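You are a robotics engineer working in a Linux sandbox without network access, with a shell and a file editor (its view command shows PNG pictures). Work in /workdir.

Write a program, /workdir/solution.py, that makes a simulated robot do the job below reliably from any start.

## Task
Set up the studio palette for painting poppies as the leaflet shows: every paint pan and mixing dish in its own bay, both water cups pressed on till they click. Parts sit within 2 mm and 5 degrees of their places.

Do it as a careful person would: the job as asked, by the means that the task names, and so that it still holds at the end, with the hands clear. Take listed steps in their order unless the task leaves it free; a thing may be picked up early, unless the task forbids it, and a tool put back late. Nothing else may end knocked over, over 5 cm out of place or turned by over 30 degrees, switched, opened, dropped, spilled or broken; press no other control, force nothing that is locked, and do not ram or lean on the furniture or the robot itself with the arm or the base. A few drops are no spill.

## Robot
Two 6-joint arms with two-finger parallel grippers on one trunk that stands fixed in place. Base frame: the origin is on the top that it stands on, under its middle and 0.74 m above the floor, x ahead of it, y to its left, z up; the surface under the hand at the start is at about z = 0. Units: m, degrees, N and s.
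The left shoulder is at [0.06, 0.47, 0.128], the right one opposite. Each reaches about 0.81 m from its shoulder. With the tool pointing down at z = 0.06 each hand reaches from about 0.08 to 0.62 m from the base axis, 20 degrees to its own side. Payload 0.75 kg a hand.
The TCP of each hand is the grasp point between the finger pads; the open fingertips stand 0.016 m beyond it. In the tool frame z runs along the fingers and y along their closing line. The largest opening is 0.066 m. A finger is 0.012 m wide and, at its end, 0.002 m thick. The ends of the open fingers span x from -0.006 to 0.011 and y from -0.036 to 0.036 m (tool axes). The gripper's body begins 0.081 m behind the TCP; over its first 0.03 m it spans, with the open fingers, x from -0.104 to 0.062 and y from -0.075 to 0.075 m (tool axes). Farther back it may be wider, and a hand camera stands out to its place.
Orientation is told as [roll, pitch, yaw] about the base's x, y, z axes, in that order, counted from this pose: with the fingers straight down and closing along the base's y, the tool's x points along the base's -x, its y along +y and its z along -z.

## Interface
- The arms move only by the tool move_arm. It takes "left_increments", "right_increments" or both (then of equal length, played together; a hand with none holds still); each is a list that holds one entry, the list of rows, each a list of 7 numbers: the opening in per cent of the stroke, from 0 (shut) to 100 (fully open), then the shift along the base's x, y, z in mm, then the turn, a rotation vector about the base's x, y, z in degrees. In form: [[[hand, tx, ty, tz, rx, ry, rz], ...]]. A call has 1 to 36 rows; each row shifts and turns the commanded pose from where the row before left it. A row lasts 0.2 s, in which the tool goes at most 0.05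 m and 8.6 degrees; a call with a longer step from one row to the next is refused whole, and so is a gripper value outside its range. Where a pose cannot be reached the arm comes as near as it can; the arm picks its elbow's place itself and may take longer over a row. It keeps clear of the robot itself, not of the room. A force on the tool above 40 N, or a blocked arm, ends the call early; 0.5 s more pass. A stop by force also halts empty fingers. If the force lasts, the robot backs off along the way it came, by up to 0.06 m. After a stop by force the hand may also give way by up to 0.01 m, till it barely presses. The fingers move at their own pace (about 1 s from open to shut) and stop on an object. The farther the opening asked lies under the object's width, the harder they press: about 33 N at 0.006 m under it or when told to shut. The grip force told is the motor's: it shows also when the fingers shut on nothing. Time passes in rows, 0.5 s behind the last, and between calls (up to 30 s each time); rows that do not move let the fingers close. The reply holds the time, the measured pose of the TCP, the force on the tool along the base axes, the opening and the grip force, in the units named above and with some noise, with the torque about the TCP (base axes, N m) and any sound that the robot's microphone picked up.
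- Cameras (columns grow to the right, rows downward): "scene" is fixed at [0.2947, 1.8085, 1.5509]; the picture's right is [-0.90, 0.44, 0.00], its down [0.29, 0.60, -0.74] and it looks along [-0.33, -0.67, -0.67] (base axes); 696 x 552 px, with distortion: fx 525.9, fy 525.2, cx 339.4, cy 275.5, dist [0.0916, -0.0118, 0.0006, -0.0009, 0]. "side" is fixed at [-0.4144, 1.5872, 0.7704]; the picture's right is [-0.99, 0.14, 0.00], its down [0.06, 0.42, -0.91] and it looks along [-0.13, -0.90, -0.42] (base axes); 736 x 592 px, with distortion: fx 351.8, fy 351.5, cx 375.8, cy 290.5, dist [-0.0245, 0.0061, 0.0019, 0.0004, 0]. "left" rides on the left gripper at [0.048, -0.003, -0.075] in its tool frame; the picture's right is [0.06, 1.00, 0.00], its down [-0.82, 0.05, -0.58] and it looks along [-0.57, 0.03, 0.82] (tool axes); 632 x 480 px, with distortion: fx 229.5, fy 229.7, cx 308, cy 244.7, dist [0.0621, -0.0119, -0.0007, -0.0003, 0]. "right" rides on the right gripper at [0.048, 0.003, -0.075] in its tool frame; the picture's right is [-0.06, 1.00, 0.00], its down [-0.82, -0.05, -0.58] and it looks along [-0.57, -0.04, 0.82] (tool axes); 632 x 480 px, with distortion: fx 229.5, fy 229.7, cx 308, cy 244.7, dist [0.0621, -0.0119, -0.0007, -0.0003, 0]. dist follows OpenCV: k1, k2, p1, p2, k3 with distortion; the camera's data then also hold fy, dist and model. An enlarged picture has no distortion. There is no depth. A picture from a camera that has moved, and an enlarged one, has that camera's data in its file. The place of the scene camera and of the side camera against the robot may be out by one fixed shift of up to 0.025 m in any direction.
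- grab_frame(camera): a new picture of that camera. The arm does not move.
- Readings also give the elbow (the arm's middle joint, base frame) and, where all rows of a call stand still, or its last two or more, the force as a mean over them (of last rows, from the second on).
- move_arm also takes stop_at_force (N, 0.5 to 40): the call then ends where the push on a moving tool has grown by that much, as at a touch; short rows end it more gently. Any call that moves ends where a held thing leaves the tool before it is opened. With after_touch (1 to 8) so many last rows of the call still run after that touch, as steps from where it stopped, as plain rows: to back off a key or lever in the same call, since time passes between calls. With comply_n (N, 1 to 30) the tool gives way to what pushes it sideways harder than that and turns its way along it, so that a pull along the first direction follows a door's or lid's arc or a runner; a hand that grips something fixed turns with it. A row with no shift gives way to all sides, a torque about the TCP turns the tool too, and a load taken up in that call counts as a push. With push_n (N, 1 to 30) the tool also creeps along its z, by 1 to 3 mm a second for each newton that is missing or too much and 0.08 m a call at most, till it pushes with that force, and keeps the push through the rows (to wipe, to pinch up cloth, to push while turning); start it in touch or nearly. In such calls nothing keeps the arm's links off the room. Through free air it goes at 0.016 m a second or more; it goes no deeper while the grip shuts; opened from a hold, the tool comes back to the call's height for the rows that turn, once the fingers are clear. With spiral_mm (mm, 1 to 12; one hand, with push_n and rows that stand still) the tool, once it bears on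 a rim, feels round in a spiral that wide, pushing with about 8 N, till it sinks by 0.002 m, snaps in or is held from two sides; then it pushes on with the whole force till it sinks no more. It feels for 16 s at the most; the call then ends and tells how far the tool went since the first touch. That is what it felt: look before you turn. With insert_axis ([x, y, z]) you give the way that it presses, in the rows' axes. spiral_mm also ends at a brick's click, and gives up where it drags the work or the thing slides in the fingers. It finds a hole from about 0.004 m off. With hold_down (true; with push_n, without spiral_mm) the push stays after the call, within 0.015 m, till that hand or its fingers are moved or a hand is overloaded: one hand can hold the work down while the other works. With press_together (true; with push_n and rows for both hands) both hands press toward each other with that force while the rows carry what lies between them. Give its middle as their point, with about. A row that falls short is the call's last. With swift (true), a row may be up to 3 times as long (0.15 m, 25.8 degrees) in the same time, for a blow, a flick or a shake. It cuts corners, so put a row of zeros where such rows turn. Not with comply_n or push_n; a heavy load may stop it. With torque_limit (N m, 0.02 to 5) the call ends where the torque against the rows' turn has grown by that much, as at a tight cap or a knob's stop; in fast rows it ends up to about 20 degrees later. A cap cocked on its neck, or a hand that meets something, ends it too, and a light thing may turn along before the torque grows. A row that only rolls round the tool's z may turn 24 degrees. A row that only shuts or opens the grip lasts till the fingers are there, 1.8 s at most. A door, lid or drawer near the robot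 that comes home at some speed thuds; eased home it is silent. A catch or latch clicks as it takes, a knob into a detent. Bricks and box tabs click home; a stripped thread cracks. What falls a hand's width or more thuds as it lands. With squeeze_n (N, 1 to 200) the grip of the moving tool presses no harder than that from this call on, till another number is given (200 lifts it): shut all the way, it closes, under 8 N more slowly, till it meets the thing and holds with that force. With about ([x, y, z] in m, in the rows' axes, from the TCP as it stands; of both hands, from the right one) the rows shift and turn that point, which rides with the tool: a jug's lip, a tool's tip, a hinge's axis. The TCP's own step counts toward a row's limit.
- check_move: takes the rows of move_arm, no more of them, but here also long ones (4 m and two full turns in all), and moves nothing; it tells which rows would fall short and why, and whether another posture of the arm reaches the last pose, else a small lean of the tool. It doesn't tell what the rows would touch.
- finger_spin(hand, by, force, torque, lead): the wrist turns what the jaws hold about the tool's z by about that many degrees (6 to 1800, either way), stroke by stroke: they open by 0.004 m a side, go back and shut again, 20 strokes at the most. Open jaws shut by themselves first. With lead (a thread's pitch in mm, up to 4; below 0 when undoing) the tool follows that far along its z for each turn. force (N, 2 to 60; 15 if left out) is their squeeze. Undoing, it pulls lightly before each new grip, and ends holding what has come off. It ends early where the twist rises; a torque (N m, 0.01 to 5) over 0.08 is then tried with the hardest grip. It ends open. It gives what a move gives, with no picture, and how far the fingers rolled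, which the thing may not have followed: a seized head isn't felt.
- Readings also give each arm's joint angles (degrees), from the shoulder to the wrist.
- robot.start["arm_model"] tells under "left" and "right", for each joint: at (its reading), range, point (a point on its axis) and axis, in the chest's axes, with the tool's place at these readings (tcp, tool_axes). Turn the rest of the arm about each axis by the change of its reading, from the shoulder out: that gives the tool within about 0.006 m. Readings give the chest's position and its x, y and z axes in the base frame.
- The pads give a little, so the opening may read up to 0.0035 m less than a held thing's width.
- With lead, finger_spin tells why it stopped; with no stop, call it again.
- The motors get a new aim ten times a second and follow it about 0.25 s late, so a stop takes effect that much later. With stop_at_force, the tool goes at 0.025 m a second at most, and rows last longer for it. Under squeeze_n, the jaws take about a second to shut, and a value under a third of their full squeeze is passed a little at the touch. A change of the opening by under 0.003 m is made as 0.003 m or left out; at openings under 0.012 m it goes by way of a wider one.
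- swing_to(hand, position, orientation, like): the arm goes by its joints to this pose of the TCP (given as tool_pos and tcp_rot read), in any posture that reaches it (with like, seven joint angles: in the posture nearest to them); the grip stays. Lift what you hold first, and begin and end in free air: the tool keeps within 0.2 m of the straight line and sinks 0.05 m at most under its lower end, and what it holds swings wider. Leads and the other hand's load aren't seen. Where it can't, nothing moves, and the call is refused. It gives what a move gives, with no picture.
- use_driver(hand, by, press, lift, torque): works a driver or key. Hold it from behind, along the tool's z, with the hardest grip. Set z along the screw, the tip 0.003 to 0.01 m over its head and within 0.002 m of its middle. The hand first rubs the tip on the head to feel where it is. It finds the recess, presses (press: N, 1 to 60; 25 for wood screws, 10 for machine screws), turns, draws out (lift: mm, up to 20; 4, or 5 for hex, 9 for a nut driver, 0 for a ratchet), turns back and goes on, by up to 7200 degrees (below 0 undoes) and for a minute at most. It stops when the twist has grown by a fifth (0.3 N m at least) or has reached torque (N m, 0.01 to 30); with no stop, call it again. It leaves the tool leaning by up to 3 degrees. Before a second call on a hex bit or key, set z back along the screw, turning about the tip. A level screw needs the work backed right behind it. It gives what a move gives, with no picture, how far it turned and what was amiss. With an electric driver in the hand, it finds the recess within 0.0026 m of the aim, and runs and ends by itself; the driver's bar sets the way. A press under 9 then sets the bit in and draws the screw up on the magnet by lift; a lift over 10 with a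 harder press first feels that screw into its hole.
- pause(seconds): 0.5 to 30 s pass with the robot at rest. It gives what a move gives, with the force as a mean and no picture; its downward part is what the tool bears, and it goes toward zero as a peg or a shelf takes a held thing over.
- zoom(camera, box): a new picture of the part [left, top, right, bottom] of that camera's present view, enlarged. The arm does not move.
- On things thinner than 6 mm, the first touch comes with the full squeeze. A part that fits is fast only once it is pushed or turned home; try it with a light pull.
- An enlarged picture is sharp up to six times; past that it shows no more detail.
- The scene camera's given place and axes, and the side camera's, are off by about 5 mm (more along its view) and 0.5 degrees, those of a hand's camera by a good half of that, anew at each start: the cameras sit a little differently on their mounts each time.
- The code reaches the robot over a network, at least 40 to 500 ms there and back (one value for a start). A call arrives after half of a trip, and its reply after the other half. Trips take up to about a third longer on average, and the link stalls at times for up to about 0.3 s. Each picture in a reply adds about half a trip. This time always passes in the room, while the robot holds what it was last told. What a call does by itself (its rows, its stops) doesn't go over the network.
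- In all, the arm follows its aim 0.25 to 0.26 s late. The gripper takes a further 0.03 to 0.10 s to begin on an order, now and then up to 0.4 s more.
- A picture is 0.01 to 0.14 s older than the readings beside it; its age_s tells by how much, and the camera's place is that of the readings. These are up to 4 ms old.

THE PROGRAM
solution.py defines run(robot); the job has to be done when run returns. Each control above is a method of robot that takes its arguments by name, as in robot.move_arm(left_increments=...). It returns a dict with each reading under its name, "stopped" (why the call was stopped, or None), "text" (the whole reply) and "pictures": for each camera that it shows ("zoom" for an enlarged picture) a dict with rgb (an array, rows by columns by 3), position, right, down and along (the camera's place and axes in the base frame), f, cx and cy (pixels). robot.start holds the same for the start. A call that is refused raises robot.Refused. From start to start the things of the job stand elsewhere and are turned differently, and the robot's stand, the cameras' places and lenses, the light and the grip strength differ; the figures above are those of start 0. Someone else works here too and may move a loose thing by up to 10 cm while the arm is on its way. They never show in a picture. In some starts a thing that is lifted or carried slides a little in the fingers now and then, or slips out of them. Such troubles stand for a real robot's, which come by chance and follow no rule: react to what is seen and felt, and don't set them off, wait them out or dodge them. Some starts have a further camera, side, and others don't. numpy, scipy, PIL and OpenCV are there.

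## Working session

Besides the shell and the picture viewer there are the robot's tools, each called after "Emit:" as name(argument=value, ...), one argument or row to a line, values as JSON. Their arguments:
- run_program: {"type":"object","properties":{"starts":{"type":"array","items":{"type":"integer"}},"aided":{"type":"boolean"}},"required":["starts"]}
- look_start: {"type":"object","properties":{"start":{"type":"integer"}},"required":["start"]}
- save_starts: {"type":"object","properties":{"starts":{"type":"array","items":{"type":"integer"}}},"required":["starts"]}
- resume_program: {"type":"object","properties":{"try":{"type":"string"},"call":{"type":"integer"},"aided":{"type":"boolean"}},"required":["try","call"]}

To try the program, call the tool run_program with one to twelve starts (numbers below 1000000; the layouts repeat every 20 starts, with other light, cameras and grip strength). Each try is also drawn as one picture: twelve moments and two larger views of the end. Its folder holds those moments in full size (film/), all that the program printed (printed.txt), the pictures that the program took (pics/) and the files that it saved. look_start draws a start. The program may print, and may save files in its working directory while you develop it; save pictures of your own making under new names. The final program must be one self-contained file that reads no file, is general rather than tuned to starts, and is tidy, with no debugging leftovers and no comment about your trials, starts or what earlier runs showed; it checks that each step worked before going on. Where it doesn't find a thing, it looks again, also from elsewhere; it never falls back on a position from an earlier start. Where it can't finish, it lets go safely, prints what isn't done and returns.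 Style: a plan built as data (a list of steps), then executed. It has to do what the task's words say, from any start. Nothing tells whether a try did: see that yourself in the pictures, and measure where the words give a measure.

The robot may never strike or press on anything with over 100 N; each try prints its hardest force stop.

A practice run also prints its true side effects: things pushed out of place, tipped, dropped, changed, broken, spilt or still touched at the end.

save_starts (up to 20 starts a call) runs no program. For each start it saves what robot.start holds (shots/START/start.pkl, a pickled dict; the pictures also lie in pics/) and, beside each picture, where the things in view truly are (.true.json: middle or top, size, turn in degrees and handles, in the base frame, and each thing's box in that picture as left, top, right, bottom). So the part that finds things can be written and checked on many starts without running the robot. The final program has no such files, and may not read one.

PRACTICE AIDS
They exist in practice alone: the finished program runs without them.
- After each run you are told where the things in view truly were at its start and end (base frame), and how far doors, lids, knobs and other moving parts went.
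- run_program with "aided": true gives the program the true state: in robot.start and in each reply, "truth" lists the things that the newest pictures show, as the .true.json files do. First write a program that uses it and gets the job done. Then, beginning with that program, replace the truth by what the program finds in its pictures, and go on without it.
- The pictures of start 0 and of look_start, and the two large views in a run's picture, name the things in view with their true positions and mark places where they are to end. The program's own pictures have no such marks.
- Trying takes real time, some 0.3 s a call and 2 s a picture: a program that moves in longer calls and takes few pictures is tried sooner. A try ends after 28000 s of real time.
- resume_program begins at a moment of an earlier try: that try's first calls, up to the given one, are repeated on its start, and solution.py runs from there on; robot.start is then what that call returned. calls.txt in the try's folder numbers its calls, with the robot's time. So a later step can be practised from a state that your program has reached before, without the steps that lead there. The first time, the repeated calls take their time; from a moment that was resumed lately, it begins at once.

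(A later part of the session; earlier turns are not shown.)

```bash
cd /workdir && cat dev/p5_chart.py dev/p6_plan.py
```

```text
# ---------------------------------------------------------------- the table from above

CELL = 2 * MM
CORNER, CELLS = np.array([-0.04, -0.8]), (801, 421)
GROUND = np.dstack([np.indices(CELLS)[::-1].transpose(1, 2, 0) * CELL + CORNER, np.zeros(CELLS)])
MIDDLE = shift(*GROUND[CELLS[0] // 2, CELLS[1] // 2])
LEAFLET_SIZE, LEAFLET_LEAN = (0.195, 0.42, 0.27), 27 * DEG
TALL = 1.0


def cells_of(points):
    column, row = np.moveaxis(np.round((points[..., :2] - CORNER) / CELL).astype(int), -1, 0)
    return row.clip(0, CELLS[0] - 1), column.clip(0, CELLS[1] - 1)


def area(pose, corners, margin=0.0):
    """The cells under a level shape."""
    mask = np.zeros(CELLS, np.uint8)
    cv2.fillConvexPoly(mask, np.round((apply(pose, corners)[:, :2] - CORNER) / CELL * 16).astype(np.int32), 1, shift=4)
    return widened(mask, margin) > 0


def widened(image, margin):
    return cv2.dilate(image, cv2.getStructuringElement(cv2.MORPH_ELLIPSE, (2 * round(margin / CELL) + 1,) * 2))


def palette_area(palette, margin=0.0):
    return area(palette, np.array([[1, 1, 0], [1, -1, 0], [-1, -1, 0], [-1, 1, 0]]) * [*PALETTE_SIZE, 0] / 2, margin)


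def robot_heights():
    """The arms' feet with their plates, and the pole between them."""
    heights = np.zeros(CELLS, np.float32)
    for foot, steps in ((SHOULDER["left"], ((0.115, 0.012), (0.075, 0.2))), (SHOULDER["right"], ((0.115, 0.012), (0.075, 0.2))),
                        (np.zeros(3), ((0.06, 0.03), (0.03, TALL)))):
        for radius, height in steps:
            heights[np.linalg.norm((GROUND - foot)[..., :2], axis=2) < radius] = height
    return heights


def median(layers):
    """Over the first axis, leaving out what is not a number. Sorts the layers."""
    layers.sort(0)
    count = np.isfinite(layers).sum(0)[None]
    return sum(np.take_along_axis(layers, np.maximum(k, 0), 0)[0] for k in ((count - 1) // 2, count // 2)) / 2


def table_tint(views):
    """The hue that one camera gives to the bare table."""
    flats = [view.flatten(view.colour, shift(0.3, 0), (0.2, 0.45), 8 * MM) for view in views]
    return np.median(np.concatenate([hue(flat[valid]) for flat, valid in flats]), 0)


def against_table(view):
    """The picture's colours, counted from that of the bare table."""
    flat, valid = view.flatten(view.colour, shift(*view.pose[:2, 3]), (0.3, 0.3), 8 * MM)
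    colours = flat[valid] - view.tint
    bare = np.argsort(np.linalg.norm(hue(colours), axis=1))[:1 + len(colours) // 3]
    return (view.colour - view.tint - np.median(colours[bare])).astype(np.float32)


class Chart:
    """Several views laid over each other on a level plane at that height."""

    def __init__(self, views, height):
        layers = np.empty((len(views), *CELLS, 3), np.float32)
        for layer, view in zip(layers, views):
            flat, valid = view.flatten(against_table(view), MIDDLE @ shift(z=height), MIDDLE[:2, 3] - CORNER, CELL)
            valid &= np.linalg.norm(GROUND[..., :2] - view.pose[:2, 3], axis=2) < 1.2 * view.pose[2, 3]
            layer[:] = np.where(valid[..., None], flat, np.nan)
        colour = median(layers)
        self.valid = np.isfinite(colour[..., 0])
        self.colour = np.nan_to_num(colour).astype(np.float32)
        self.light = self.colour.mean(2)
        self.vivid = np.linalg.norm(hue(self.colour), axis=2)

    def mean(self, pose, size):
        """The colour of a rectangle."""
        grid = np.stack([*np.meshgrid(*(np.linspace(-s / 2, s / 2, 9) for s in size)), np.zeros((9, 9))], -1)
        return self.colour[cells_of(apply(pose, grid))].mean((0, 1))

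    def find(self, image, outline, turns, keep, where):
        border = outline.cells(CELL)
        found = matches(np.pad(image, border, "edge"), np.pad(self.valid & where, border), outline, CELL, turns, keep)
        return [(score, MIDDLE @ pose) for score, pose in found]


def spaced(found, gap, taken=()):
    """Of finds in the order of their merit, those that keep that gap from all better ones and from the taken."""
    kept = []
    for score, pose in found:
        if all(apart(pose, other) > gap for other in [*taken, *(pose for _, pose in kept)]):
            kept.append((score, pose))
    return kept


def paired(parts, poses, costs, limit):
    """Give each part the pose that suits it, at the least cost for all."""
    costs = np.minimum(np.reshape(costs, (len(parts), len(poses))), limit)
    return {parts[i]: poses[k] for i, k in zip(*linear_sum_assignment(costs)) if costs[i, k] < limit}


def find_cups(chart, cups, where, palette):
    blue = np.exp(-(np.linalg.norm(hue(chart.colour - cups[0].colour), axis=2) / 0.2) ** 2) * (chart.light < -0.4)
    blue = cv2.GaussianBlur((blue * where).astype(np.float32), (0, 0), 6)
    peaks = np.argwhere((blue == ndimage.maximum_filter(blue, 15)) & (blue > 0.4))
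    poses = [shift(*GROUND[tuple(peak)]) for peak in peaks]
    known = [cup.seat(palette) if cup.pose is None else cup.pose for cup in cups]
    return paired(cups, poses, [[apart(last, pose) ** 2 for pose in poses] for last in known], 2.0)


def find_pans(chart, pans, where, palette):
    found = chart.find(0.7 * chart.light - chart.vivid, rectangle((0.0235, 0.0335), 0, CELL, CELL),
                       np.arange(0, 180, 6) * DEG, 60, where)
    found = [(score, pose) for score, pose in spaced(found, 0.02) if score > 0.4]
    colours = [chart.mean(pose, (0.012, 0.02)) for _, pose in found]
    costs = [[colour_gap(colour, pan.colour) + 1 - score for colour, (score, _) in zip(colours, found)] for pan in pans]
    return paired(pans, [pose for _, pose in found], costs, 0.85)


def colour_gap(seen, paint):
    """How unlike a paint a colour is; the paint may shine, which makes it paler."""
    shining = np.log(np.exp(paint) + np.linspace(-0.02, 0.3, 17)[:, None])
    return np.min(np.linalg.norm(hue(seen - shining), axis=1) + 0.4 * np.abs((seen - shining).mean(1)))


def find_dishes(chart, dishes, where, palette):
    rim = rectangle((0.0746, 0.0486), 0, CELL, 4 * MM) + rectangle((0.0834, 0.0574), 0, CELL, 4 * MM, outward=-1)
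    found = spaced(chart.find(chart.light, rim, np.arange(0, 180, 3) * DEG, 20, where), 0.05)

    def cost(dish, pose):
        stains = np.array([chart.mean(pose @ shift(x), (0.014, 0.02)) for x in (-0.024, 0, 0.024)])
        return 2 * np.linalg.norm(hue(stains) - dish.colour)

    def right_way_round(dish, pose):
        return min(pose, pose @ level(0, 0, math.pi), key=functools.partial(cost, dish))

    costs = [[cost(dish, right_way_round(dish, pose)) + 0.6 - score for score, pose in found] for dish in dishes]
    pairs = paired(dishes, [pose for _, pose in found], costs, 0.5)
    return {dish: right_way_round(dish, pose) for dish, pose in pairs.items()}


def find_parts(chart, parts, where, palette):
    """The poses of those parts that the chart shows within where."""
    found = {}
    for kind, finder in ((Cup, find_cups), (Pan, find_pans), (Dish, find_dishes)):
        wanted = [part for part in parts if isinstance(part, kind)]
        found.update(finder(chart, wanted, where, palette) if wanted else {})
        for part, pose in found.items():
            where = where & ~area(pose, part.footprint(), 4 * MM * (kind is Cup))
    return found


def find_walls(chart):
    """Heights: tall from where the table ends, at the back and at both sides."""
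    heights, other = np.zeros(CELLS, np.float32), chart.colour[..., 0] - chart.colour[..., 2] > 0.07
    ahead = (GROUND[..., 0] > 0.2) & chart.valid
    for along, axis in ((GROUND[..., 0], 0), (GROUND[..., 1], 1), (-GROUND[..., 1], 1)):
        share = (other & ahead).sum(axis) / np.maximum(ahead.sum(axis), 50)
        lines = along.mean(axis)
        ends = lines[(share > 0.85) & (lines > 0.5)]
        heights[along > ends.min(initial=math.inf) - 6 * MM] = TALL
    return heights


def find_leaflets(chart, where):
    """Heights: the slopes of the leaflets that stand on the table."""
    paper = 0.15 * (np.clip((chart.colour[..., 0] - chart.colour[..., 2]) / 0.08, 0, 1) + np.clip(chart.light / 0.2, -1, 1))
    foot = rectangle((0.06, LEAFLET_SIZE[1]), 0, CELL, CELL, (0.03, 0), outward=-1)
    found = chart.find(paper, foot.only(foot.normals[:, 0] > -0.5), np.arange(-15, 15.1, 0.75) * DEG, 12, where)
    heights = np.zeros(CELLS, np.float32)
    for score, pose in spaced(found, LEAFLET_SIZE[1]):
        x, y, _ = np.moveaxis(apply(inverse(pose), GROUND) + [CELL, 0, 0], -1, 0)
        under = (x > 0) & (x < LEAFLET_SIZE[0]) & (np.abs(y) < LEAFLET_SIZE[1] / 2 + CELL) & (score > 0.36)
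        heights[under] = np.minimum(x[under] / math.tan(LEAFLET_LEAN), LEAFLET_SIZE[2]) + MM
    return heights


def find_clutter(views, chart, where):
    """Heights: how far up the other things reach, which is where nearly all views see the same strong colour."""
    def striking(colour):
        return (np.linalg.norm(hue(colour), axis=-1) > 0.15) | (colour.mean(-1) < -0.9)

    feet = ndimage.binary_opening(striking(chart.colour) & where, np.ones((4, 4)))
    near = (widened(feet.astype(np.uint8), 0.016) > 0) & where
    levels, cells = np.arange(0.012, 0.25, 0.004), np.argwhere(near)
    images, heights = [against_table(view) for view in views], np.zeros(CELLS, np.float32)
    for first in range(0, len(cells), 500):
        batch = tuple(cells[first:first + 500].T)
        pixels = [view.pixels(GROUND[batch][:, None] + levels[:, None] * [0, 0, 1]) for view in views]
        colours = np.array([np.where(view.shows(spots)[..., None], sample(image, spots), np.nan)
                            for view, image, spots in zip(views, images, pixels)])
        usual, seen = median(colours.copy()), np.isfinite(colours[..., 0]).sum(0)
        agreed = (striking(colours) & (np.linalg.norm(hue(colours - usual), axis=-1) < 0.25)).sum(0)
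        heights[batch] = np.where((seen >= 4) & (agreed >= 0.85 * seen), levels + 0.006, 0).max(1)
    return np.maximum(widened(heights, CELL), feet * np.float32(0.012))


# ---------------------------------------------------------------- room to move

JOINT_LIMITS = np.array([[-150, -60, 36, -115, 10, -165], [150, 68, 150, 115, 121, 165]]) * DEG
LONGEST_SPAN = 0.585
TILTS = (-35, -24, -12, 0, 10, 18, 24, 30, 35)
FINGER_GAP, CARRY, HOVER, ROOM = 5 * MM, 0.03, 0.055, 0.022
REGRIP = 3.0
DETOURS = sorted(itertools.product((0, 0.012, 0.025, 0.045, 0.07, 0.11, 0.16, 0.22), (False, True), (0, 0.06, -0.08)),
                 key=lambda way: way[0] + 0.04 * way[1] + abs(way[2]))


class Relief:
    """The heights of all that stands on the table."""

    RINGS = np.array([0, 2, 4, 6, 10, 14, 20, 30, 44, 60]) * MM

    def __init__(self, heights):
        self.heights = heights
        self.layers = np.dstack([widened(heights, ring) for ring in self.RINGS])

    def gaps(self, points):
        """How far each point is from the nearest thing, as far as the widest ring tells."""
        above = points[:, 2:] - self.layers[cells_of(points)]
        return np.maximum(above, np.r_[0, self.RINGS[:-1]]).min(1).clip(max=self.RINGS[-1])


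def block(xs, ys, zs):
    """Points on the edges and faces of a box, given in millimetres."""
    steps = [np.linspace(low, high, 2 + (high - low) // 22) for low, high in (xs, ys, zs)]
    return np.array(list(itertools.product(*steps))) * MM


HAND_BODY = np.r_[block((-19, 17), (-75, 75), (-96, -75)), block((-27, 25), (-75, 75), (-104, -102)),
                  block((38, 59), (-10, 10), (-92, -68)), block((-110, -55), (-21, 21), (-135, -86))]


@functools.cache
def hand_shape(opening):
    """Points on the hand in its tool frame, and how much room each of them needs."""
    fingers = [(0.003 + across * min(0.005 + 0.33 * back, 0.028),
                side * (opening / 2 + outer * min(0.002 + 0.47 * back, 0.03)), 0.016 - back)
               for back in np.array([0, 4, 8, 14, 22, 32, 45, 60, 75]) * MM
               for across, side, outer in itertools.product((-1, 0, 1), (-1, 1), (0, 1))]
    points = np.r_[fingers, HAND_BODY]
    return points, np.clip(1.5 * MM + 0.07 * (0.016 - points[:, 2]), 0, 6 * MM)


def link_gap(side, q, relief):
    """The room left round the forearm and the elbow."""
    elbow, wrist, tool = skeleton(side, q)
    corner = SHOULDER[side] + rz(q[0]) @ ry(q[1]) @ [0, 0, UPPER_ARM[2]]
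    shares = np.linspace(0, 1, 8)[:, None]
    points = np.r_[wrist + shares[:4] * 0.18 * tool[:3, 2], wrist + shares * (elbow - wrist), [corner]]
    return relief.gaps(points).min() - 0.034


def within_limits(side, q, give=0.0):
    """Whether the joints can take these readings, and the robot lets the hand come that close to the arm's foot."""
    x, y, z = (apply(tool_at(side, q), HAND_BODY) - SHOULDER[side] * [1, 1, 0]).T
    return bool(np.all(q > JOINT_LIMITS[0] - give * 5 * DEG) and np.all(q < JOINT_LIMITS[1] + give * 4 * DEG)
                and np.all(np.hypot(x, y) > np.interp(z, (0.085, 0.125), (0.117, 0.077)) - give * 3 * MM))


def strain(arm, pose, relief, opening):
    """How awkward a pose is for the arm: stretched, or close to things. Infinite where it cannot be taken."""
    q = arm.solve(pose)
    if not within_limits(arm.side, q):
        return math.inf
    points, needs = hand_shape(opening)
    crowding = needs / np.maximum(relief.gaps(apply(pose, points)), 1e-6)
    tips, body = crowding[needs < 3 * MM].max(), crowding[needs >= 3 * MM].max()
    links = 6 * MM / max(link_gap(arm.side, q + arm.errors, relief), 1e-6)
    if max(tips, body, links) > 1:
        return math.inf
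    stretched, straight = max(0, (55 * DEG - q[2]) / (15 * DEG)), max(0, (30 * DEG - q[4]) / (20 * DEG))
    return stretched ** 2 + straight ** 2 + 2 * tips ** 2 + 5 * max(body, links) ** 2


def raised(arm, pose, height, pull=0.0):
    """The pose lifted by height, and drawn toward the shoulder by pull or as far as the arm's length asks."""
    wrist = apply(pose, [0, 0, -WRIST_TO_TCP]) + [0, 0, height] - SHOULDER[arm.side]
    out = math.hypot(wrist[0], wrist[1])
    pull = max(pull, out - math.sqrt(max(LONGEST_SPAN ** 2 - wrist[2] ** 2, 0.01)))
    return shift(*(-pull * wrist[:2] / out), height) @ pose


def heading(tool):
    """The way that the hand's camera looks, across the table."""
    return math.atan2(-tool[0, 1], tool[1, 1])


def arc(side, a, b):
    """Poses from a (left out) to b on which the wrist swings round the shoulder and the hand stays upright."""
    def polar(pose):
        x, y, z = apply(pose, [0, 0, -WRIST_TO_TCP]) - SHOULDER[side]
        bearing = math.atan2(y, x)
        yaw = bearing + wrap(heading(pose) - bearing)
        return np.r_[math.hypot(x, y), bearing, z, yaw, to_vector(frame(rz(-yaw) @ pose[:3, :3] @ DOWN))[3:]]

    start, way = polar(a), polar(b) - polar(a)
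    length = np.linalg.norm(way[:3] * [1, start[0] + max(way[0], 0), 1])
    count = max(1, math.ceil(length / 0.025), math.ceil(np.linalg.norm(way[3:]) / (7 * DEG)))
    poses = []
    for k in range(1, count + 1):
        out, bearing, z, yaw, *lean = start + way * k / count
        axes = rz(yaw) @ Rotation.from_rotvec(lean).as_matrix() @ DOWN
        poses.append(frame(axes, SHOULDER[side] + rz(bearing) @ [out, 0, z] + WRIST_TO_TCP * axes[:, 2]))
    return poses


def route(arm, start, end, relief, opening, load=np.empty((0, 3))):
    """The simplest way between two poses that leaves room round the arm and the points of its load."""
    points = np.r_[hand_shape(opening)[0], load]

    def room(pose):
        q = arm.solve(pose)
        if not within_limits(arm.side, q, give=1):
            return -0.01
        return min(relief.gaps(apply(pose, points)).min(), link_gap(arm.side, q + arm.errors, relief))

    def share(pose):
        """Of the room that is wanted, which is less near the ends if there is less at the ends."""
        wanted = min(ROOM, *(least + 0.25 * np.linalg.norm(to_vector(inverse(other) @ pose) * ([1] * 3 + [0.05] * 3))
                             for other, least in ends))
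        return (room(pose) + 0.011) / (wanted + 0.009)

    def stop(pose, height, pull, upright):
        pose = frame(facing(heading(pose)), pose[:3, 3]) if upright else pose
        return raised(arm, pose, max(0, height - pose[2, 3]), pull)

    ways, ends = [], [(pose, max(room(pose), -0.008)) for pose in (start, end)]
    for rise, upright, pull in DETOURS:
        height = min(start[2, 3], end[2, 3]) + rise
        stops = [start, stop(start, height, pull, upright), stop(end, height, pull, upright), end]
        poses = [pose for a, b in zip(stops, stops[1:]) for pose in arc(arm.side, a, b)]
        ways.append((min(map(share, poses)), poses))
        if ways[-1][0] >= 1:
            return poses
    least, poses = max(ways, key=lambda way: way[0])
    if least < 0.5:
        raise Trouble("there is no free way for the arm")
    return poses


class Grip:
    """One way for an arm to hold a part: turned against it, and tilted about the line between the fingers."""

    def __init__(self, arm, part, turn, tilt, along=0.0, roll=0.0):
        self.arm, self.turn, self.tilt, self.plain = arm, turn, tilt, along == roll == 0
        self.width = part.size[0] if turn == 90 else part.size[1]
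        self.opening = min(STROKE, self.width + 2 * FINGER_GAP)
        axes = rz(turn * DEG) @ rx(roll * DEG) @ facing(0, tilt * DEG)
        tips = rz(turn * DEG) @ [along * part.size[0], 0, part.tip + 0.005 * abs(math.sin(tilt * DEG))]
        self.tool = frame(axes, tips - axes @ [0.003, 0, 0.016])

    def effort(self, pose, relief, opening):
        """For taking the part up at that pose, or for setting it down."""
        total = 0.8 * (self.tilt / 35) ** 2 + (0 if self.plain else 1)
        for height, weight in ((0, 1), (CARRY / 2, 0.1), (HOVER, 0.1)):
            if total < math.inf:
                total += weight * strain(self.arm, self.over(pose, height), relief, opening)
        return total

    def resembles(self, other):
        return self.arm is other.arm and self.turn == other.turn and abs(self.tilt - other.tilt) < 8

    def over(self, pose, height):
        """The tool's pose that far above the part."""
        tool = pose @ shift(z=height) @ self.tool
        return raised(self.arm, tool, 0) if height > CARRY else tool


def efforts(part, pose, grips, relief, gap=FINGER_GAP):
    """For each grip: the least effort at that pose, and how the part is then thought to be turned."""
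    return {grip: min(((grip.effort(alike, relief, min(grip.opening, grip.width + 2 * gap)), alike)
                       for alike in part.alike(pose)), key=lambda option: option[0]) for grip in grips}


def bare_spots(part, relief):
    """Poses on the bare table where the part could wait, first those that both arms reach well."""
    free = cv2.distanceTransform((relief.heights == 0).astype(np.uint8), cv2.DIST_L2, 5)[::5, ::5] * CELL
    points = GROUND[::5, ::5]
    reach = np.array([np.linalg.norm(points - shoulder, axis=2) for shoulder in SHOULDER.values()])
    fit = (free > part.radius + 0.016) & (points[..., 0] > 0.1) & (reach.min(0) > 0.25)
    merit = (np.minimum(free, 0.07) - reach.max(0))[fit]
    best = [(0, shift(*point)) for point in points[fit][np.argsort(-merit)[:500]]]
    return [spot @ level(0, 0, turn * DEG) for _, spot in spaced(best, 0.055)[:10] for turn in range(0, part.period, 30)]


def onward(part, seat, grips, relief, spots):
    """For each grip: the least effort left till the part is seated, and where to set it down next."""
    best = dict.fromkeys(grips, (math.inf, None))
    best.update(efforts(part, seat, [grip for grip in grips if grip.plain], relief, 3 * MM))
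    stops = [efforts(part, spot, grips, relief) for spot in spots]
    for stop in 2 * stops:
        rest = REGRIP + min(stop[grip][0] + best[grip][0] for grip in grips)
        best.update({grip: (stop[grip][0] + rest, stop[grip][1]) for grip in grips
                     if stop[grip][0] + rest < best[grip][0]})
    return best


def choose_grip(part, seat, arms, relief):
    """The best grip, the pose that the part is then thought to have, and all grips; None if no hand can take it."""
    grips = [Grip(arm, part, *way) for arm in arms for way in itertools.product(part.turns, TILTS)]
    for attempt in ("direct", "by way of the table", "with an odd grip"):
        if attempt == "with an odd grip":
            odd = [Grip(arm, part, *way) for arm in arms
                   for way in itertools.product(part.turns, TILTS, (0, 0.22, -0.22), (0, 6, -6))]
            here = efforts(part, part.pose, [grip for grip in odd if not grip.plain], relief)
            grips += sorted(here, key=lambda grip: here[grip][0])[:12]
        here = efforts(part, part.pose, grips, relief)
        rest = onward(part, seat, grips, relief, [] if attempt == "direct" else bare_spots(part, relief))
        total = {grip: here[grip][0] + rest[grip][0] + 2 * sum(map(grip.resembles, part.misses)) for grip in grips}
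        best = min(grips, key=total.get)
        if total[best] < REGRIP + (2 if attempt == "direct" else 6):
            break
    return (best, here[best][1], grips) if total[best] < math.inf else None
```

```bash
cd /workdir && sed -n 1,260p dev/p7_job.py
```

```text
# ---------------------------------------------------------------- a part in a hand

RIM = PALETTE_TOP - BAY_FLOOR
PEG_MISSES = np.array([(0, 0), (1, 0), (-1, 0), (0, 1), (0, -1), (1, 1), (-1, -1), (1, -1), (-1, 1)]) * 1.5 * MM


class Hold:
    """A part in a hand: inside is its pose in the tool frame, chances how often it may yet be offered to its seat."""

    def __init__(self, part, grip, grips):
        self.part, self.grip, self.grips, self.arm, self.chances = part, grip, grips, grip.arm, 2
        self.width, self.arm.heard = self.arm.width, ""
        if not -4.5 * MM < self.width - grip.width < 2 * MM:
            raise Trouble(f"the fingers did not close on the {part.name}")
        self.inside = inverse(self.arm.pose) @ part.pose
        view = self.look()
        fit = part.find(view, part.pose)
        if fit.share < 0.45:
            raise Trouble(f"the {part.name} is not seen between the fingers")
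        self.inside = self.seen = inverse(view.tool) @ fit.pose
        self.seen = inverse(view.tool) @ self.sighted(view, 0).pose

    @property
    def pose(self):
        return self.arm.pose @ self.inside

    @property
    def lost(self):
        return self.arm.width < 0.5 * self.width

    def tool(self, pose):
        return pose @ inverse(self.inside)

    def bring(self, *poses, **options):
        self.arm.line(*map(self.tool, poses), **options)

    def poise(self, pose, across):
        """Come to rest at that pose, in free air."""
        self.bring(pose, step=0.008)
        if not self.arm.settle(self.tool(pose), across, 1.5 * MM, 8) and self.off(pose)[2] > 2.2 * MM:
            raise Trouble(f"something is in the way of the {self.part.name}")

    def off(self, pose):
        """Where the part is, counted from that pose."""
        return (inverse(pose) @ self.pose)[:3, 3]

    def landed(self, seat):
        """Whether the part is on the floor of its bay, or as near to it as fingers that hold it low allow."""
        return self.off(seat)[2] < 2 * MM + 0.4 * max(0, (self.grip.tool @ self.inside)[2, 3])

    def look(self):
        return self.arm.look_at(self.part.top(self.pose), self.part.radius + 0.012)

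    def sighted(self, view, turn):
        """Fit the part as it can slide between flat pads: along them, and turning on them by about turn."""
        start, closing = view.tool @ self.seen, rz(self.grip.turn * DEG)[:, 1] ** 2 > 0.5
        slack = np.r_[np.where(closing, 0.3 * MM, 3 * MM), np.where(closing, turn / 3 + 0.01 * DEG, 0.2 * DEG)]
        guesses = [shift(z=-drop * MM) @ start @ from_vector(np.r_[0, 0, 0, closing * angle])
                   for drop in (0, 3, 7) for angle in sorted({0, turn, -turn}, key=abs)]
        return self.part.fit([view], guesses, slack, [3 * MM, 2 * MM, MM, 0.5 * MM])

    def check(self):
        """See whether the part has slid in the fingers. It slides downward, and its distance is seen least well."""
        view = self.look()
        before, straight, turned = view.tool @ self.seen, self.sighted(view, 0), self.sighted(view, 12 * DEG)
        askew = turned.share > straight.share + 0.2 and lean_of(inverse(before) @ turned.pose) * self.part.radius > 2 * MM
        fit = turned if askew else straight
        if fit.share < 0.45:
            raise Trouble(f"the {self.part.name} is not seen between the fingers")
        slide = inverse(before) @ fit.pose
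        if not askew:
            ray = apply(inverse(before), view.pose[:3, 3]) - [0, 0, self.part.size[2]]
            likely, blur = np.diag([0.4, 0.4, 3]) ** 2, 0.02 * np.eye(3) + 1.4 * np.outer(ray, ray) / (ray @ ray)
            slide = shift(*likely @ np.linalg.solve(likely + blur, slide[:3, 3]))
        if askew or np.linalg.norm(slide[:3, 3]) > MM:
            self.inside, self.seen = self.inside @ slide, inverse(view.tool) @ fit.pose

    def set_down(self, pose):
        """Lower the part onto the table. Tells whether it got as low as it should."""
        self.poise(shift(z=8 * MM) @ pose, 3 * MM)
        self.bring(pose, step=0.003)
        return self.arm.settle(self.tool(pose), 8 * MM, 2 * MM, 1)

    def ease_in(self, seat, relief):
        """Dip one corner into the bay, slide it against the bay's corner, and let the rest of the part follow."""
        part = self.part

        def at(corner, ahead, height, lean=1.0):
            slopes = lean * part.dip * np.array(corner) / part.size[:2]
            return seat @ frame(ry(slopes[0]) @ rx(-slopes[1]), (*(ahead * np.array(corner)), height))

        corners = sorted(itertools.product((1, -1), (1, -1)), key=lambda corner: strain(
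            self.arm, self.tool(at(corner, -MM, RIM)), relief, self.grip.width))
        for corner in corners[:2]:
            self.poise(at(corner, -3 * MM, RIM + part.dip + 3.5 * MM), 1.3 * MM)
            self.bring(at(corner, -3 * MM, 4 * MM), step=0.003, touching=True)
            for ahead, lean, low in ((1.5 * MM, 1, 4 * MM), (2.5 * MM, 0.6, 4.4 * MM), (4 * MM, 0.6, 5 * MM)):
                height = self.off(seat)[2]
                if height > RIM + part.dip:
                    break
                self.bring(at(corner, ahead, height - 0.3 * MM, lean), at(corner, ahead, 1.5 * MM, 0.6),
                           step=0.002, touching=True)
                *progress, height = self.off(seat) * [*corner, 1]
                if height + max(0, -min(progress) - MM) < low:
                    ahead = np.clip(np.subtract(progress, 0.3 * MM), -2 * MM, 2 * MM)
                    for depth in (0.5 * MM, 2 * MM):
                        self.bring(at(corner, ahead, -depth, 0), step=0.008, touching=True)
                        if self.landed(seat):
                            return
                    self.check()
                    if self.landed(seat):
                        return
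            self.bring(shift(z=RIM + 7 * MM - self.off(seat)[2]) @ self.pose, step=0.005, touching=True)
        raise Trouble(f"the {part.name} does not go into its bay")

    def slip_on(self, seat):
        """Lower a cup over its peg, and press it as hard as the grip allows."""
        for aside in PEG_MISSES:
            aim = seat @ shift(*aside)
            self.poise(shift(z=10 * MM) @ aim, 0.8 * MM)
            self.bring(aim, step=0.003, touching=True)
            if self.off(seat)[2] < 4.2 * MM or self.arm.clicked:
                return self.arm.press()
        raise Trouble(f"the {self.part.name} does not find its peg")


# ---------------------------------------------------------------- the job

PARKED = (0.33, 0.44, 0, 0)
LOOKOUTS = [(0.36, 0.15, 0, 0), (0.47, 0.2, 0, 15), (0.46, 0.4, 0, 15), (0.34, 0.44, -90, -12),
            (0.34, 0.27, -90, 0), (0.32, 0.1, -90, 0), (0.17, 0.2, 0, -5), (0.28, 0.44, 0, -12)]
STANCES = [(0.16, 0, 0.40, 0, 0), (0.12, 8, 0.36, 55, 15), (0.10, -8, 0.36, -55, -15), (0.27, 0, 0.36, -35, 10),
           (0.27, -12, 0.34, 35, -15), (0.08, 0, 0.34, 100, 0), (0.2, -20, 0.40, -90, 0)]


def lookout(arm, x, y, yaw, tilt):
    """A pose high over the table, given for the left arm and mirrored for the right."""
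    sign = np.sign(SHOULDER[arm.side][1])
    return frame(facing(sign * yaw * DEG, tilt * DEG), (x, sign * y, 0.3))


def stance(arm, palette, back, swing, height, yaw, aside):
    """A pose that shows the palette, with the wrist that far short of it, swung aside and at that height."""
    shoulder = SHOULDER[arm.side]
    way, sign = palette[:3, 3] - shoulder, np.sign(shoulder[1])
    bearing = math.atan2(way[1], way[0])
    out = np.clip(math.hypot(way[0], way[1]) - back, 0.25, math.sqrt(0.575 ** 2 - (height - shoulder[2]) ** 2))
    wrist = shoulder + rz(bearing - sign * swing * DEG) @ [out, 0, height - shoulder[2]]
    return aimed(wrist, palette[:3, 3], bearing + sign * yaw * DEG, sign * aside * DEG, arm.camera)


class Job:
    def __init__(self, robot):
        self.arms = [Arm(robot, side) for side in ("right", "left")]
        self.parts, self.palette, self.fixed, self.ground = leaflet_parts(), None, robot_heights(), None
        self.busy, self.hold, self.troubled = None, None, False

    # ---- moving

    def relief(self, without=None):
        heights = np.maximum(self.fixed, palette_area(self.palette) * np.float32(PALETTE_TOP))
        for part in self.parts:
            if isinstance(part, Cup):
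                heights[area(part.seat(self.palette), circle(PEG_RADIUS, 0, 8).points)] = PEG_TOP
        for part in self.parts:
            if part is not without and part.pose is not None:
                top = np.float32(part.corners(part.pose)[:, 2].max())
                heights = np.maximum(heights, area(part.pose @ shift(z=part.size[2] / 2), part.footprint()) * top)
        return Relief(heights)

    def travel(self, arm, pose):
        """Move a hand, with what it holds, after the other one has made room."""
        if self.busy not in (None, arm):
            self.travel(self.busy, lookout(self.busy, *PARKED))
        self.busy, part, load = arm, None, np.empty((0, 3))
        if self.hold:
            part, load = self.hold.part, apply(self.hold.inside, self.hold.part.footprint())
        way = route(arm, arm.pose, pose, self.relief(part), round(max(arm.width, arm.opening), 3), load)
        arm.follow([arm.solve(step) for step in way])
        arm.regain()

    def rise(self, height):
        """Draw the busy hand straight up till its tool point is at least that high."""
        arm = self.busy
        if arm and arm.pose[2, 3] < height - 5 * MM:
            missing = height - arm.pose[2, 3]
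            arm.line(shift(z=min(missing, CARRY)) @ arm.pose, raised(arm, arm.pose, missing), step=0.012)
        if arm:
            arm.regain()

    def recover(self):
        """After a trouble: get the hand into free air, and let go unless it holds its part well."""
        arm, hold = self.busy, self.hold
        if hold and hold.lost:
            hold.part.pose, self.hold = flat(hold.pose), None
        elif hold and arm.clicked:
            self.release(hold.part.floor)
        if self.hold:
            hold.chances -= 1
            self.rise(arm.pose[2, 3] + CARRY + hold.part.floor - hold.pose[2, 3])
        elif arm:
            if arm.opening == 0:
                arm.fingers(arm.width + 2 * FINGER_GAP)
            self.rise(0.09)
        self.troubled = False

    def clear_hands(self):
        if self.hold:
            self.put_aside()
        if self.busy:
            self.travel(self.busy, lookout(self.busy, *PARKED))

    # ---- finding things

    def get_bearings(self):
        """Find the palette, and learn from several looks at it where each hand and its camera truly are."""
        self.busy, views = None, {arm: [] for arm in self.arms}
        for arm in self.arms:
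            arm.swing(lookout(arm, *PARKED))
        first, second = (self.learn(arm, views[arm]) for arm in self.arms)
        gap = to_vector(inverse(first) @ second)
        if apart(first, second) > 0.04 or abs(gap[5]) > 6 * DEG:
            raise Trouble("the arms disagree about the palette")
        self.palette = flat(first @ from_vector(gap / 2))
        for arm, palette in zip(self.arms, (first, second)):
            arm.base, arm.tint = self.palette @ inverse(palette) @ arm.base, table_tint(views[arm])
        self.chart([arm.place(view) for arm in self.arms for view in views[arm]])

    def learn(self, arm, views):
        """Calibrate one arm and take its share of the looks at the table. Gives the palette's pose as it sees it."""
        palette, sights = None, []
        for place in LOOKOUTS:
            arm.sweep(lookout(arm, *place))
            views.append(arm.look())
            if palette is None:
                fit = find_palette(views[-1], self.parts, shift(0.35), (0.25, 0.38), np.arange(0, 360, 4) * DEG)
                if fit.share > 0.8 and fit.count > 250:
                    palette, _ = arm.calibrate([(views[-1].joints, inverse(views[-1].pose) @ fit.pose)], flat(fit.pose))
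        if palette is None:
            raise Trouble("the palette is not in sight")
        for place in STANCES:
            arm.sweep(stance(arm, palette, *place))
            view = arm.look()
            views.append(view)
            fit = find_palette(view, self.parts, palette, (0.05, 0.05), np.arange(-12, 13, 3) * DEG)
            if fit.share > 0.85 and fit.count > 250:
                sights.append((view.joints, inverse(view.pose) @ fit.pose))
                palette, misfits = arm.calibrate(sights, palette)
        arm.sweep(lookout(arm, *PARKED))
        if len(sights) < 5 or misfits.max() > 8:
            raise Trouble("the looks at the palette do not agree")
        return palette

    def chart(self, views):
        """Find the walls, the leaflets, the parts and whatever else stands on the table."""
        table, own = Chart(views, 0), robot_heights()
        beside = ~palette_area(self.palette, 4 * MM) & (own == 0)
        room = np.maximum.reduce([own, find_walls(table), find_leaflets(table, beside)])
```

```bash
cd /workdir && sed -n 261,500p dev/p7_job.py; cat dev/p8_run.py; cat dev/hooks.py
```

```text
        self.ground = room == 0
        for part, pose in find_parts(Chart(views, 0.016), self.parts, self.ground & beside, self.palette).items():
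            part.pose, part.sure = pose, True
        where = beside & (widened(room, 0.01) == 0)
        for part in self.parts:
            if part.pose is not None:
                where &= ~area(part.pose, part.footprint(), 0.012)
        clutter = find_clutter(views, table, where)
        self.fixed = np.maximum(room, clutter)
        tall = GROUND[(clutter > 0.08) & (np.abs(GROUND[..., 1]) < 0.55)]
        if len(tall):
            views = views + self.look_round(tall[np.argmin(np.abs(tall[:, 1]))] + [0, 0.04, 0.05], 0.13, 0.33, 6)
            self.fixed = np.maximum(room, find_clutter(views, Chart(views, 0), where))

    def look_from(self, arm, pose):
        arm.opening = STROKE
        self.travel(arm, pose)
        return arm

    def look_round(self, point, radius, height, count, field=None):
        """Pictures of a point from a ring of places above it; enlarged, if the radius of their field is given."""
        relief, looks = self.relief(), []
        for bearing in np.arange(count) * 2 * math.pi / count:
            eye = rz(bearing) @ [radius, 0, height] + point * [1, 1, 0]
            options = [(arm, raised(arm, eyeing(eye, point, yaw * DEG, arm.camera), 0))
                       for arm in self.arms for yaw in range(0, 360, 20)]
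            costs = [strain(arm, pose, relief, STROKE) + abs(arm.solve(pose)[5]) / 2
                     + 30 * np.linalg.norm((pose @ arm.camera)[:3, 3] - eye) + (arm is not self.busy) / 2
                     for arm, pose in options]
            if min(costs) < 6:
                looks.append(options[np.argmin(costs)])
        looks.sort(key=lambda look: look[0] is not self.busy)
        return [self.look_from(*look).look_at(point, field) if field else self.look_from(*look).look() for look in looks]

    def search(self, part):
        """Look for a part, first round the place where it was last known, then over the whole table."""
        if part.pose is not None:
            self.locate(part, self.look_round(part.pose[:3, 3], 0.08, 0.3, 5))
        if not part.sure:
            self.locate(part, [self.look_from(arm, lookout(arm, *place)).look()
                               for arm, place in itertools.product(self.arms, LOOKOUTS)])

    def locate(self, part, views):
        """Note where these views show a part. Unless it is on the bare table, look at it from close by as well."""
        best, others = Fit(None), [other.top(other.pose) for other in self.parts if other.sure]
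        for height in (0, 0.012, 0.024):
            pose = find_parts(Chart(views, height + 0.016), self.parts, self.ground, self.palette).get(part) if views else None
            if pose is not None:
                fit = part.measure(sorted(views, key=lambda view: apart(view.pose, pose))[:5], shift(z=height) @ pose)
                top = part.top(fit.pose)
                if (fit.share > max(0.65, best.share) and abs(top[2] - part.size[2] - height) < 9 * MM
                        and all(np.linalg.norm(top - other) > 8 * MM for other in others)):
                    best = fit
        if best.share and self.relief(part).heights[area(best.pose, part.footprint(), 4 * MM)].any():
            best = part.measure(self.look_round(part.top(best.pose), 0.07, 0.19, 4, part.radius + 0.02), best.pose)
        if best.share > 0.5:
            on_table = part.corners(best.pose)[:, 2].max() < part.size[2] + 4.5 * MM
            part.seated = part.rests(best.pose, part.seat(self.palette))
            part.pose, part.sure = flat(best.pose) if on_table and not part.seated else best.pose, True
            part.clicked = part.clicked and part.seated

    def follow_palette(self, views, near):
        """Measure in these views where the palette is. Tells whether it is close to near."""
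        sights = [sight for view in views for sight in palette_sights(view, self.parts, near)]
        fit = track(sights, near, LYING, [4 * MM, 3 * MM, 2 * MM, MM, 0.6 * MM])
        if fit.share < 0.6 or fit.count < 60:
            return False
        self.palette = flat(fit.pose)
        for part in self.parts:
            if part.seated:
                part.pose = part.seat(self.palette)
        return True

    def watch_palette(self):
        """Measure anew where the palette is, from higher up if it has been moved. Tells whether it has stayed."""
        arm, before = self.busy, self.palette
        for climb in (0, 0.05, 0.08):
            self.rise(arm.pose[2, 3] + climb)
            view, near = arm.look().without([self.hold.part.corners(self.hold.pose)] if self.hold else []), before
            if climb:
                near = flat(find_palette(view, self.parts, before, (0.13, 0.13), np.arange(-48, 49, 3) * DEG).pose)
            if self.follow_palette([view], near):
                return not climb and apart(before, self.palette) < 8 * MM
        raise Trouble("the palette is not in sight")

    def check_seats(self):
        """Look over the palette from all sides, and note which parts have got out of their seats."""
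        views = self.look_round(self.palette[:3, 3], 0.09, 0.25, 5)
        if not self.follow_palette(views, self.palette):
            self.watch_palette()
        for part in self.parts:
            if part.seated:
                fit = part.fit(views, [part.pose], FALLEN, [3 * MM, 2 * MM, MM, 0.6 * MM])
                part.sure = part.seated = fit.share > 0.5 and part.rests(fit.pose, part.pose)

    # ---- handling a part

    def seat(self, part):
        """Bring a part to its place on the palette, and with it any earlier one that has got out of its place."""
        for _ in range(10):
            due = [other for other in self.parts[:self.parts.index(part) + 1] if not other.seated]
            if self.hold:
                self.deliver()
            elif not due:
                return
            elif any(other.sure for other in due):
                self.take(max((other for other in due if other.sure), key=lambda other: other.pose[2, 3]))
                self.deliver()
            else:
                for other in due:
                    self.search(other)
                if not any(other.sure for other in due):
                    raise Trouble(f"the {due[0].name} is not in sight")
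        raise Trouble(f"the {part.name} keeps coming back to the table")

    def take(self, part):
        """Take up the part or, where no hand gets at it, a loose part next to it that is to be put aside."""
        loose = [other for other in self.parts if other.sure and not other.seated and apart(other.pose, part.pose) < 0.11]
        for other in sorted(loose, key=lambda other: apart(other.pose, part.pose)):
            choice = choose_grip(other, other.seat(self.palette), self.arms, self.relief(other))
            if choice:
                self.grasp(other, *choice)
                self.hold.chances = 0 if other is not part else 1 if part.pose[2, 3] else 2
                return self.busy.line(self.hold.grip.over(other.pose, CARRY), step=0.01, rest=1)
        part.sure = False
        raise Trouble(f"no hand can take the {part.name} to its place")

    def grasp(self, part, grip, pose, grips):
        """Look at the part from above, where it is thought to have that pose, and close the fingers on it."""
        arm = grip.arm
        arm.opening = grip.opening
        self.travel(arm, grip.over(pose, HOVER))
        fit = part.find(arm.look_at(part.top(pose), part.radius + 0.025), pose)
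        part.sure = part.seated = False
        if fit.share < 0.5:
            raise Trouble(f"the {part.name} is not where it was")
        part.pose = fit.pose
        part.misses.append(grip)
        above, tool = grip.over(part.pose, part.size[2] - part.tip + 6 * MM), grip.over(part.pose, 0)
        arm.line(above, step=0.012)
        arm.settle(above, 1.5 * MM, 3 * MM)
        arm.line(tool, step=0.005)
        if not arm.settle(tool, 2.5 * MM, 1.3 * MM, 3) and not arm.settle(tool, 3.5 * MM, 2 * MM, 1):
            raise Trouble(f"the fingers did not get down beside the {part.name}")
        arm.fingers(0, squeeze_n=part.squeeze)
        self.hold, part.misses = Hold(part, grip, grips), []

    def deliver(self):
        """Carry the held part to its seat or, where this grip cannot do that, to a spot for another grip."""
        hold = self.hold
        part, seat, relief = hold.part, hold.part.seat(self.palette), self.relief(hold.part)
        effort, pose = onward(part, seat, [hold.grip], relief, [])[hold.grip]
        if effort > REGRIP:
            effort, pose = onward(part, seat, hold.grips, relief, bare_spots(part, relief))[hold.grip]
        if effort == math.inf or hold.chances <= 0:
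            self.put_aside()
            return self.check_seats()
        if pose[2, 3] == 0:
            return self.put_aside(pose)
        self.travel(hold.arm, hold.tool(shift(z=CARRY) @ pose))
        hold.check()
        pose = inverse(self.palette) @ pose
        if self.watch_palette():
            if isinstance(part, Cup):
                hold.slip_on(self.palette @ pose)
            else:
                hold.ease_in(self.palette @ pose, relief)
            self.release(part.floor)
            self.inspect(part)

    def put_aside(self, pose=None):
        """Set the held part down on the bare table: at that pose, or else where it is easiest."""
        hold = self.hold
        if pose is None:
            relief = self.relief(hold.part)
            options = [efforts(hold.part, spot, [hold.grip], relief)[hold.grip] for spot in bare_spots(hold.part, relief)]
            effort, pose = min(options, key=lambda option: option[0], default=(math.inf, None))
            if effort == math.inf:
                pose = flat(hold.part.pose)
        self.travel(hold.arm, hold.tool(shift(z=CARRY) @ pose))
        if hold.chances >= 0:
            hold.check()
        self.release(0, hold.set_down(pose))

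    def release(self, floor, sure=True):
        """Open the fingers a little and draw them up."""
        hold, arm = self.hold, self.hold.arm
        hold.part.pose, hold.part.sure, self.hold = flat(hold.pose, floor), sure, None
        arm.fingers(hold.grip.width + 6 * MM)
        hold.part.clicked = arm.clicked
        self.rise(arm.pose[2, 3] + HOVER)

    def inspect(self, part):
        """See that the part lies in its place."""
        self.watch_palette()
        seat = part.seat(self.palette)
        fit = part.find(self.busy.look_at(part.top(seat), part.radius + 0.02), seat)
        if fit.share < 0.5 or apart(fit.pose, seat) > part.play or (fit.pose - seat)[2, 3] > 4.5 * MM:
            part.sure = False
            raise Trouble(f"the {part.name} does not lie in its place")
        part.seated, part.on_palette = True, inverse(self.palette) @ fit.pose

    def press(self, cup):
        """Take hold of a cup that stands on its peg and press it, unless it has clicked already."""
        self.seat(cup)
        if cup.clicked:
            return
        grips = [Grip(arm, cup, 0, tilt) for arm in self.arms for tilt in TILTS]
        options = efforts(cup, cup.seat(self.palette), grips, self.relief(cup))
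        grip = min(grips, key=lambda option: options[option][0] + abs(option.tilt) / 10
                   + 2 * sum(map(option.resembles, cup.misses)))
        self.grasp(cup, grip, options[grip][1], grips)
        grip.arm.press()
        self.release(cup.floor)
        self.inspect(cup)
        if not cup.clicked:
            cup.misses.append(grip)
            raise Trouble(f"the {cup.name} does not click")

    def review(self):
        """Look over the whole palette, and put back whatever has got out of its place."""
        self.seat(self.parts[-1])
        self.check_seats()
        for cup in self.parts:
            if isinstance(cup, Cup):
                self.press(cup)


TRIES = 8


def carry_out(robot, job, step, *arguments):
    """Do one step, getting over troubles on the way. Tells whether it is done."""
    for _ in range(TRIES):
        try:
            if job.troubled:
                job.recover()
            step(*arguments)
            return True
        except (Trouble, robot.Refused) as trouble:
            job.troubled = True
            print("Trouble:", trouble)
    return False


def run(robot):
    job = Job(robot)
    plan = [("find the palette and its parts", job.get_bearings)]
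    for part in job.parts:
        plan.append((f"put the {part.name} in its place", job.seat, part))
        if isinstance(part, Cup):
            plan.append((f"press the {part.name} till it clicks", job.press, part))
    plan.append(("look over the finished palette", job.review))
    for done, (_, *step) in enumerate(plan):
        if not carry_out(robot, job, *step):
            print("Not done:", "; ".join(title for title, *_ in plan[done:]))
            break
    carry_out(robot, job, job.clear_hands)

# ---- development only
import resource, pickle, time, traceback, builtins
LOG = []; TRACE = []
np.set_printoptions(suppress=True, linewidth=200)
def fmt(x):
    if isinstance(x, (np.ndarray, list, tuple)) and len(x) and isinstance(x[0], (float, np.floating)): return '[' + ' '.join(f'{v:.1f}' for v in x) + ']'
    return f'{x:.2f}' if isinstance(x, (float, np.floating)) else str(x)
def trace(*a): TRACE.append(f'{S.get("robot").n if S.get("robot") else 0:4d} ' + ' '.join(map(fmt, a)))
def note(*a): trace(*a); print(TRACE[-1])
def mmdeg(M): return to_vector(M) / ([MM] * 3 + [DEG] * 3)
S = {}
class Logged:
    def __init__(s, robot):
        s._r = robot; s.start = robot.start; s.Refused = robot.Refused; s.truth = {}; s.n = 0; s.pics = 0; S['robot'] = s
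        for t in robot.start.get('truth') or []: s.truth[t['name']] = t
    def __getattr__(s, name):
        def call(**k):
            r = getattr(s._r, name)(**k); s.n += 1; s.pics += len(r.get('pictures') or {}); s.last = r
            LOG.append(dict(n=s.n, name=name, k=k, r={a: b for a, b in r.items() if a not in ('pictures', 'text')}))
            if r.get('stopped'): note('STOPPED', r['stopped'][:70], np.array(r['left_force']), np.array(r['right_force']), r.get('heard'))
            if r.get('heard'): trace('heard', r['heard'])
            return r
        return call
def wrapm(cls, name, after):
    f = getattr(cls, name)
    def g(self, *a, **k):
        r = f(self, *a, **k); after(self, r, *a, **k); return r
    setattr(cls, name, g)
def wrapf(name, after):
    f = globals()[name]
    def g(*a, **k):
        r = f(*a, **k); after(r, *a, **k); return r
    globals()[name] = g
def _look(arm, v, box=None):
    r = S['robot'].last; p = dict(list(r['pictures'].values())[0]); ok, j = cv2.imencode('.png', p['rgb']); p['rgb'] = j.tobytes(); job = S['job']
    v.n = S['robot'].n; st = traceback.extract_stack(limit=7)
    LOG.append(dict(name='view', n=v.n, pic=p, zoom=box is not None, side=arm.side, pose=v.pose, tool=v.tool, joints=v.joints, tint=arm.tint, by=[f.name for f in st], truth=r.get('truth'),
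                    palette=job.palette, parts=[(q.pose, q.seated) for q in job.parts], hold=job.hold and (job.hold.part.name, job.hold.inside), cal=(arm.base, arm.errors, arm.mount, arm.camera)))
wrapm(Arm, 'look', _look)
def _fit(part, f, views, guesses, slack, reaches):
    view = views[0]
    trace('   fit', part.name, f.count, f.share, mmdeg(inverse(guesses[0]) @ f.pose)); LOG.append(dict(name='fit', n=getattr(view, 'n', 0), part=part.name, pose=f.pose, share=f.share, guesses=guesses, slack=slack))
wrapm(Part, 'fit', _fit)
def _bring(h, r, *poses, **k):
    trace('   bring', (inverse(poses[-1]) @ h.pose)[:3, 3] / MM, mmdeg(inverse(poses[-1]) @ h.pose)[3:], 'z', h.pose[2, 3] / MM - h.part.floor / MM, 'F', np.array(h.arm.reply[h.arm.side + '_force']))
wrapm(Hold, 'bring', _bring)
wrapm(Hold, '__init__', lambda h, r, *a: trace('  held', mmdeg(h.grip.tool @ h.inside), 'w', h.arm.width / MM))
_check = Hold.check
def __check(h):
    a = h.inside; _check(h)
    if a is not h.inside: trace('  SLID', h.part.name, mmdeg(inverse(a) @ h.inside), 'w', h.arm.width / MM)
Hold.check = __check
wrapm(Arm, 'push', lambda a, r, load: trace('   load', load, a.pose[:3, 3] / MM, 'F', np.array(a.reply[a.side + '_force']), 'w', a.width / MM))
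def _follow(a, r, path, rest=2, touching=False):
    e = a.pose[:3, 3] - a.tool(path[-1])[:3, 3]
    if touching and 'press' in [f.name for f in traceback.extract_stack(limit=5)]: trace('   touch', e / MM, a.pose[:3, 3] / MM, 'F', np.array(a.reply[a.side + '_force']), 'w', a.width / MM)
    elif not touching and np.linalg.norm(e) > 4 * MM: trace('   MISS', a.side, e / MM, (a.joints - path[-1]) / DEG)
    elif not touching and S.get('all'): trace('     free', e / MM)
wrapm(Arm, 'follow', _follow)
wrapm(Arm, 'settle', lambda a, r, pose, *b: trace('   settle', r, (a.pose - pose)[:3, 3] / MM))
S['all'] = False
wrapm(Arm, 'calibrate', lambda a, r, sights, pal: len(sights) > 4 and trace('cal', a.side, len(sights), r[1], a.errors / DEG, mmdeg(r[0])))
wrapf('choose_grip', lambda r, part, *a: trace('nogrip', part.name) if r is None else trace('grip', part.name, r[0].arm.side, r[0].tilt, r[0].width / MM, r[0].plain, mmdeg(r[1])))
_track = track
def track(sights, pose, slack, reaches):
    f = _track(sights, pose, slack, reaches)
    if traceback.extract_stack(limit=2)[0].name in ('follow_palette',): trace('   palette', f.count, f.share, mmdeg(inverse(pose) @ f.pose))
    return f
def truth_of(part, pose):
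    ts = [t for e in LOG[-40:] if e['name'] == 'view' for t in e['truth'] or [] if (part.name.split()[0] if not isinstance(part, Cup) else 'cup') in t['name']][::-1]
    t = min(ts[:2] if isinstance(part, Cup) else ts[:1], key=lambda t: np.linalg.norm(np.subtract(t['centre'], pose[:3, 3])), default=None)
    return t and f"true {t['centre']} yaw {t['yaw']} tilt {t['tilt']}"
def _located(job, r, part, views):
    if not part.sure: return note('  NOT FOUND', part.name, len(views), truth_of(part, part.pose if part.pose is not None else np.eye(4)))
    note('  found', part.name, len(views), apply(part.pose, [0, 0, part.size[2] / 2]) / MM, yaw_of(part.pose) / DEG, lean_of(part.pose) / DEG, 'seated' * int(part.seated), truth_of(part, part.pose))
wrapm(Job, 'locate', _located)
wrapm(Job, 'check_seats', lambda job, r: trace('seats', sum(p.seated for p in job.parts)))
wrapm(Part, 'rests', lambda p, r, pose, seat: trace('   rests', p.name, r, np.linalg.norm(p.top(inverse(seat) @ pose)[:2]) / MM, apply(inverse(seat) @ pose, p.footprint())[:, 2].max() / MM))
wrapm(Job, 'chart', lambda job, r, views: LOG.append(dict(name='fixed', fixed=job.fixed.astype(np.float16), palette=job.palette, parts=[q.pose for q in job.parts])))
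_init = Job.__init__
def __init(self, robot): S['job'] = self; _init(self, robot)
Job.__init__ = __init
_trouble = Trouble.__init__
def __trouble(self, text): _trouble(self, text); trace('TROUBLE', text)
Trouble.__init__ = __trouble
_run = run
def run(robot):
    robot = Logged(robot); t0 = time.time()
    try: _run(robot)
    except Exception: note(traceback.format_exc()[-900:])
    finally:
        note('END seated', sum(p.seated for p in S['job'].parts), 'pics', robot.pics, 't', robot.last.get('t'), 'real', time.time() - t0, 'MB', resource.getrusage(resource.RUSAGE_SELF).ru_maxrss // 1000, 'cpu', time.process_time())
        pickle.dump(LOG, open('log.pkl', 'wb')); open('trace.txt', 'w').write('\n'.join(TRACE) + '\n')
```

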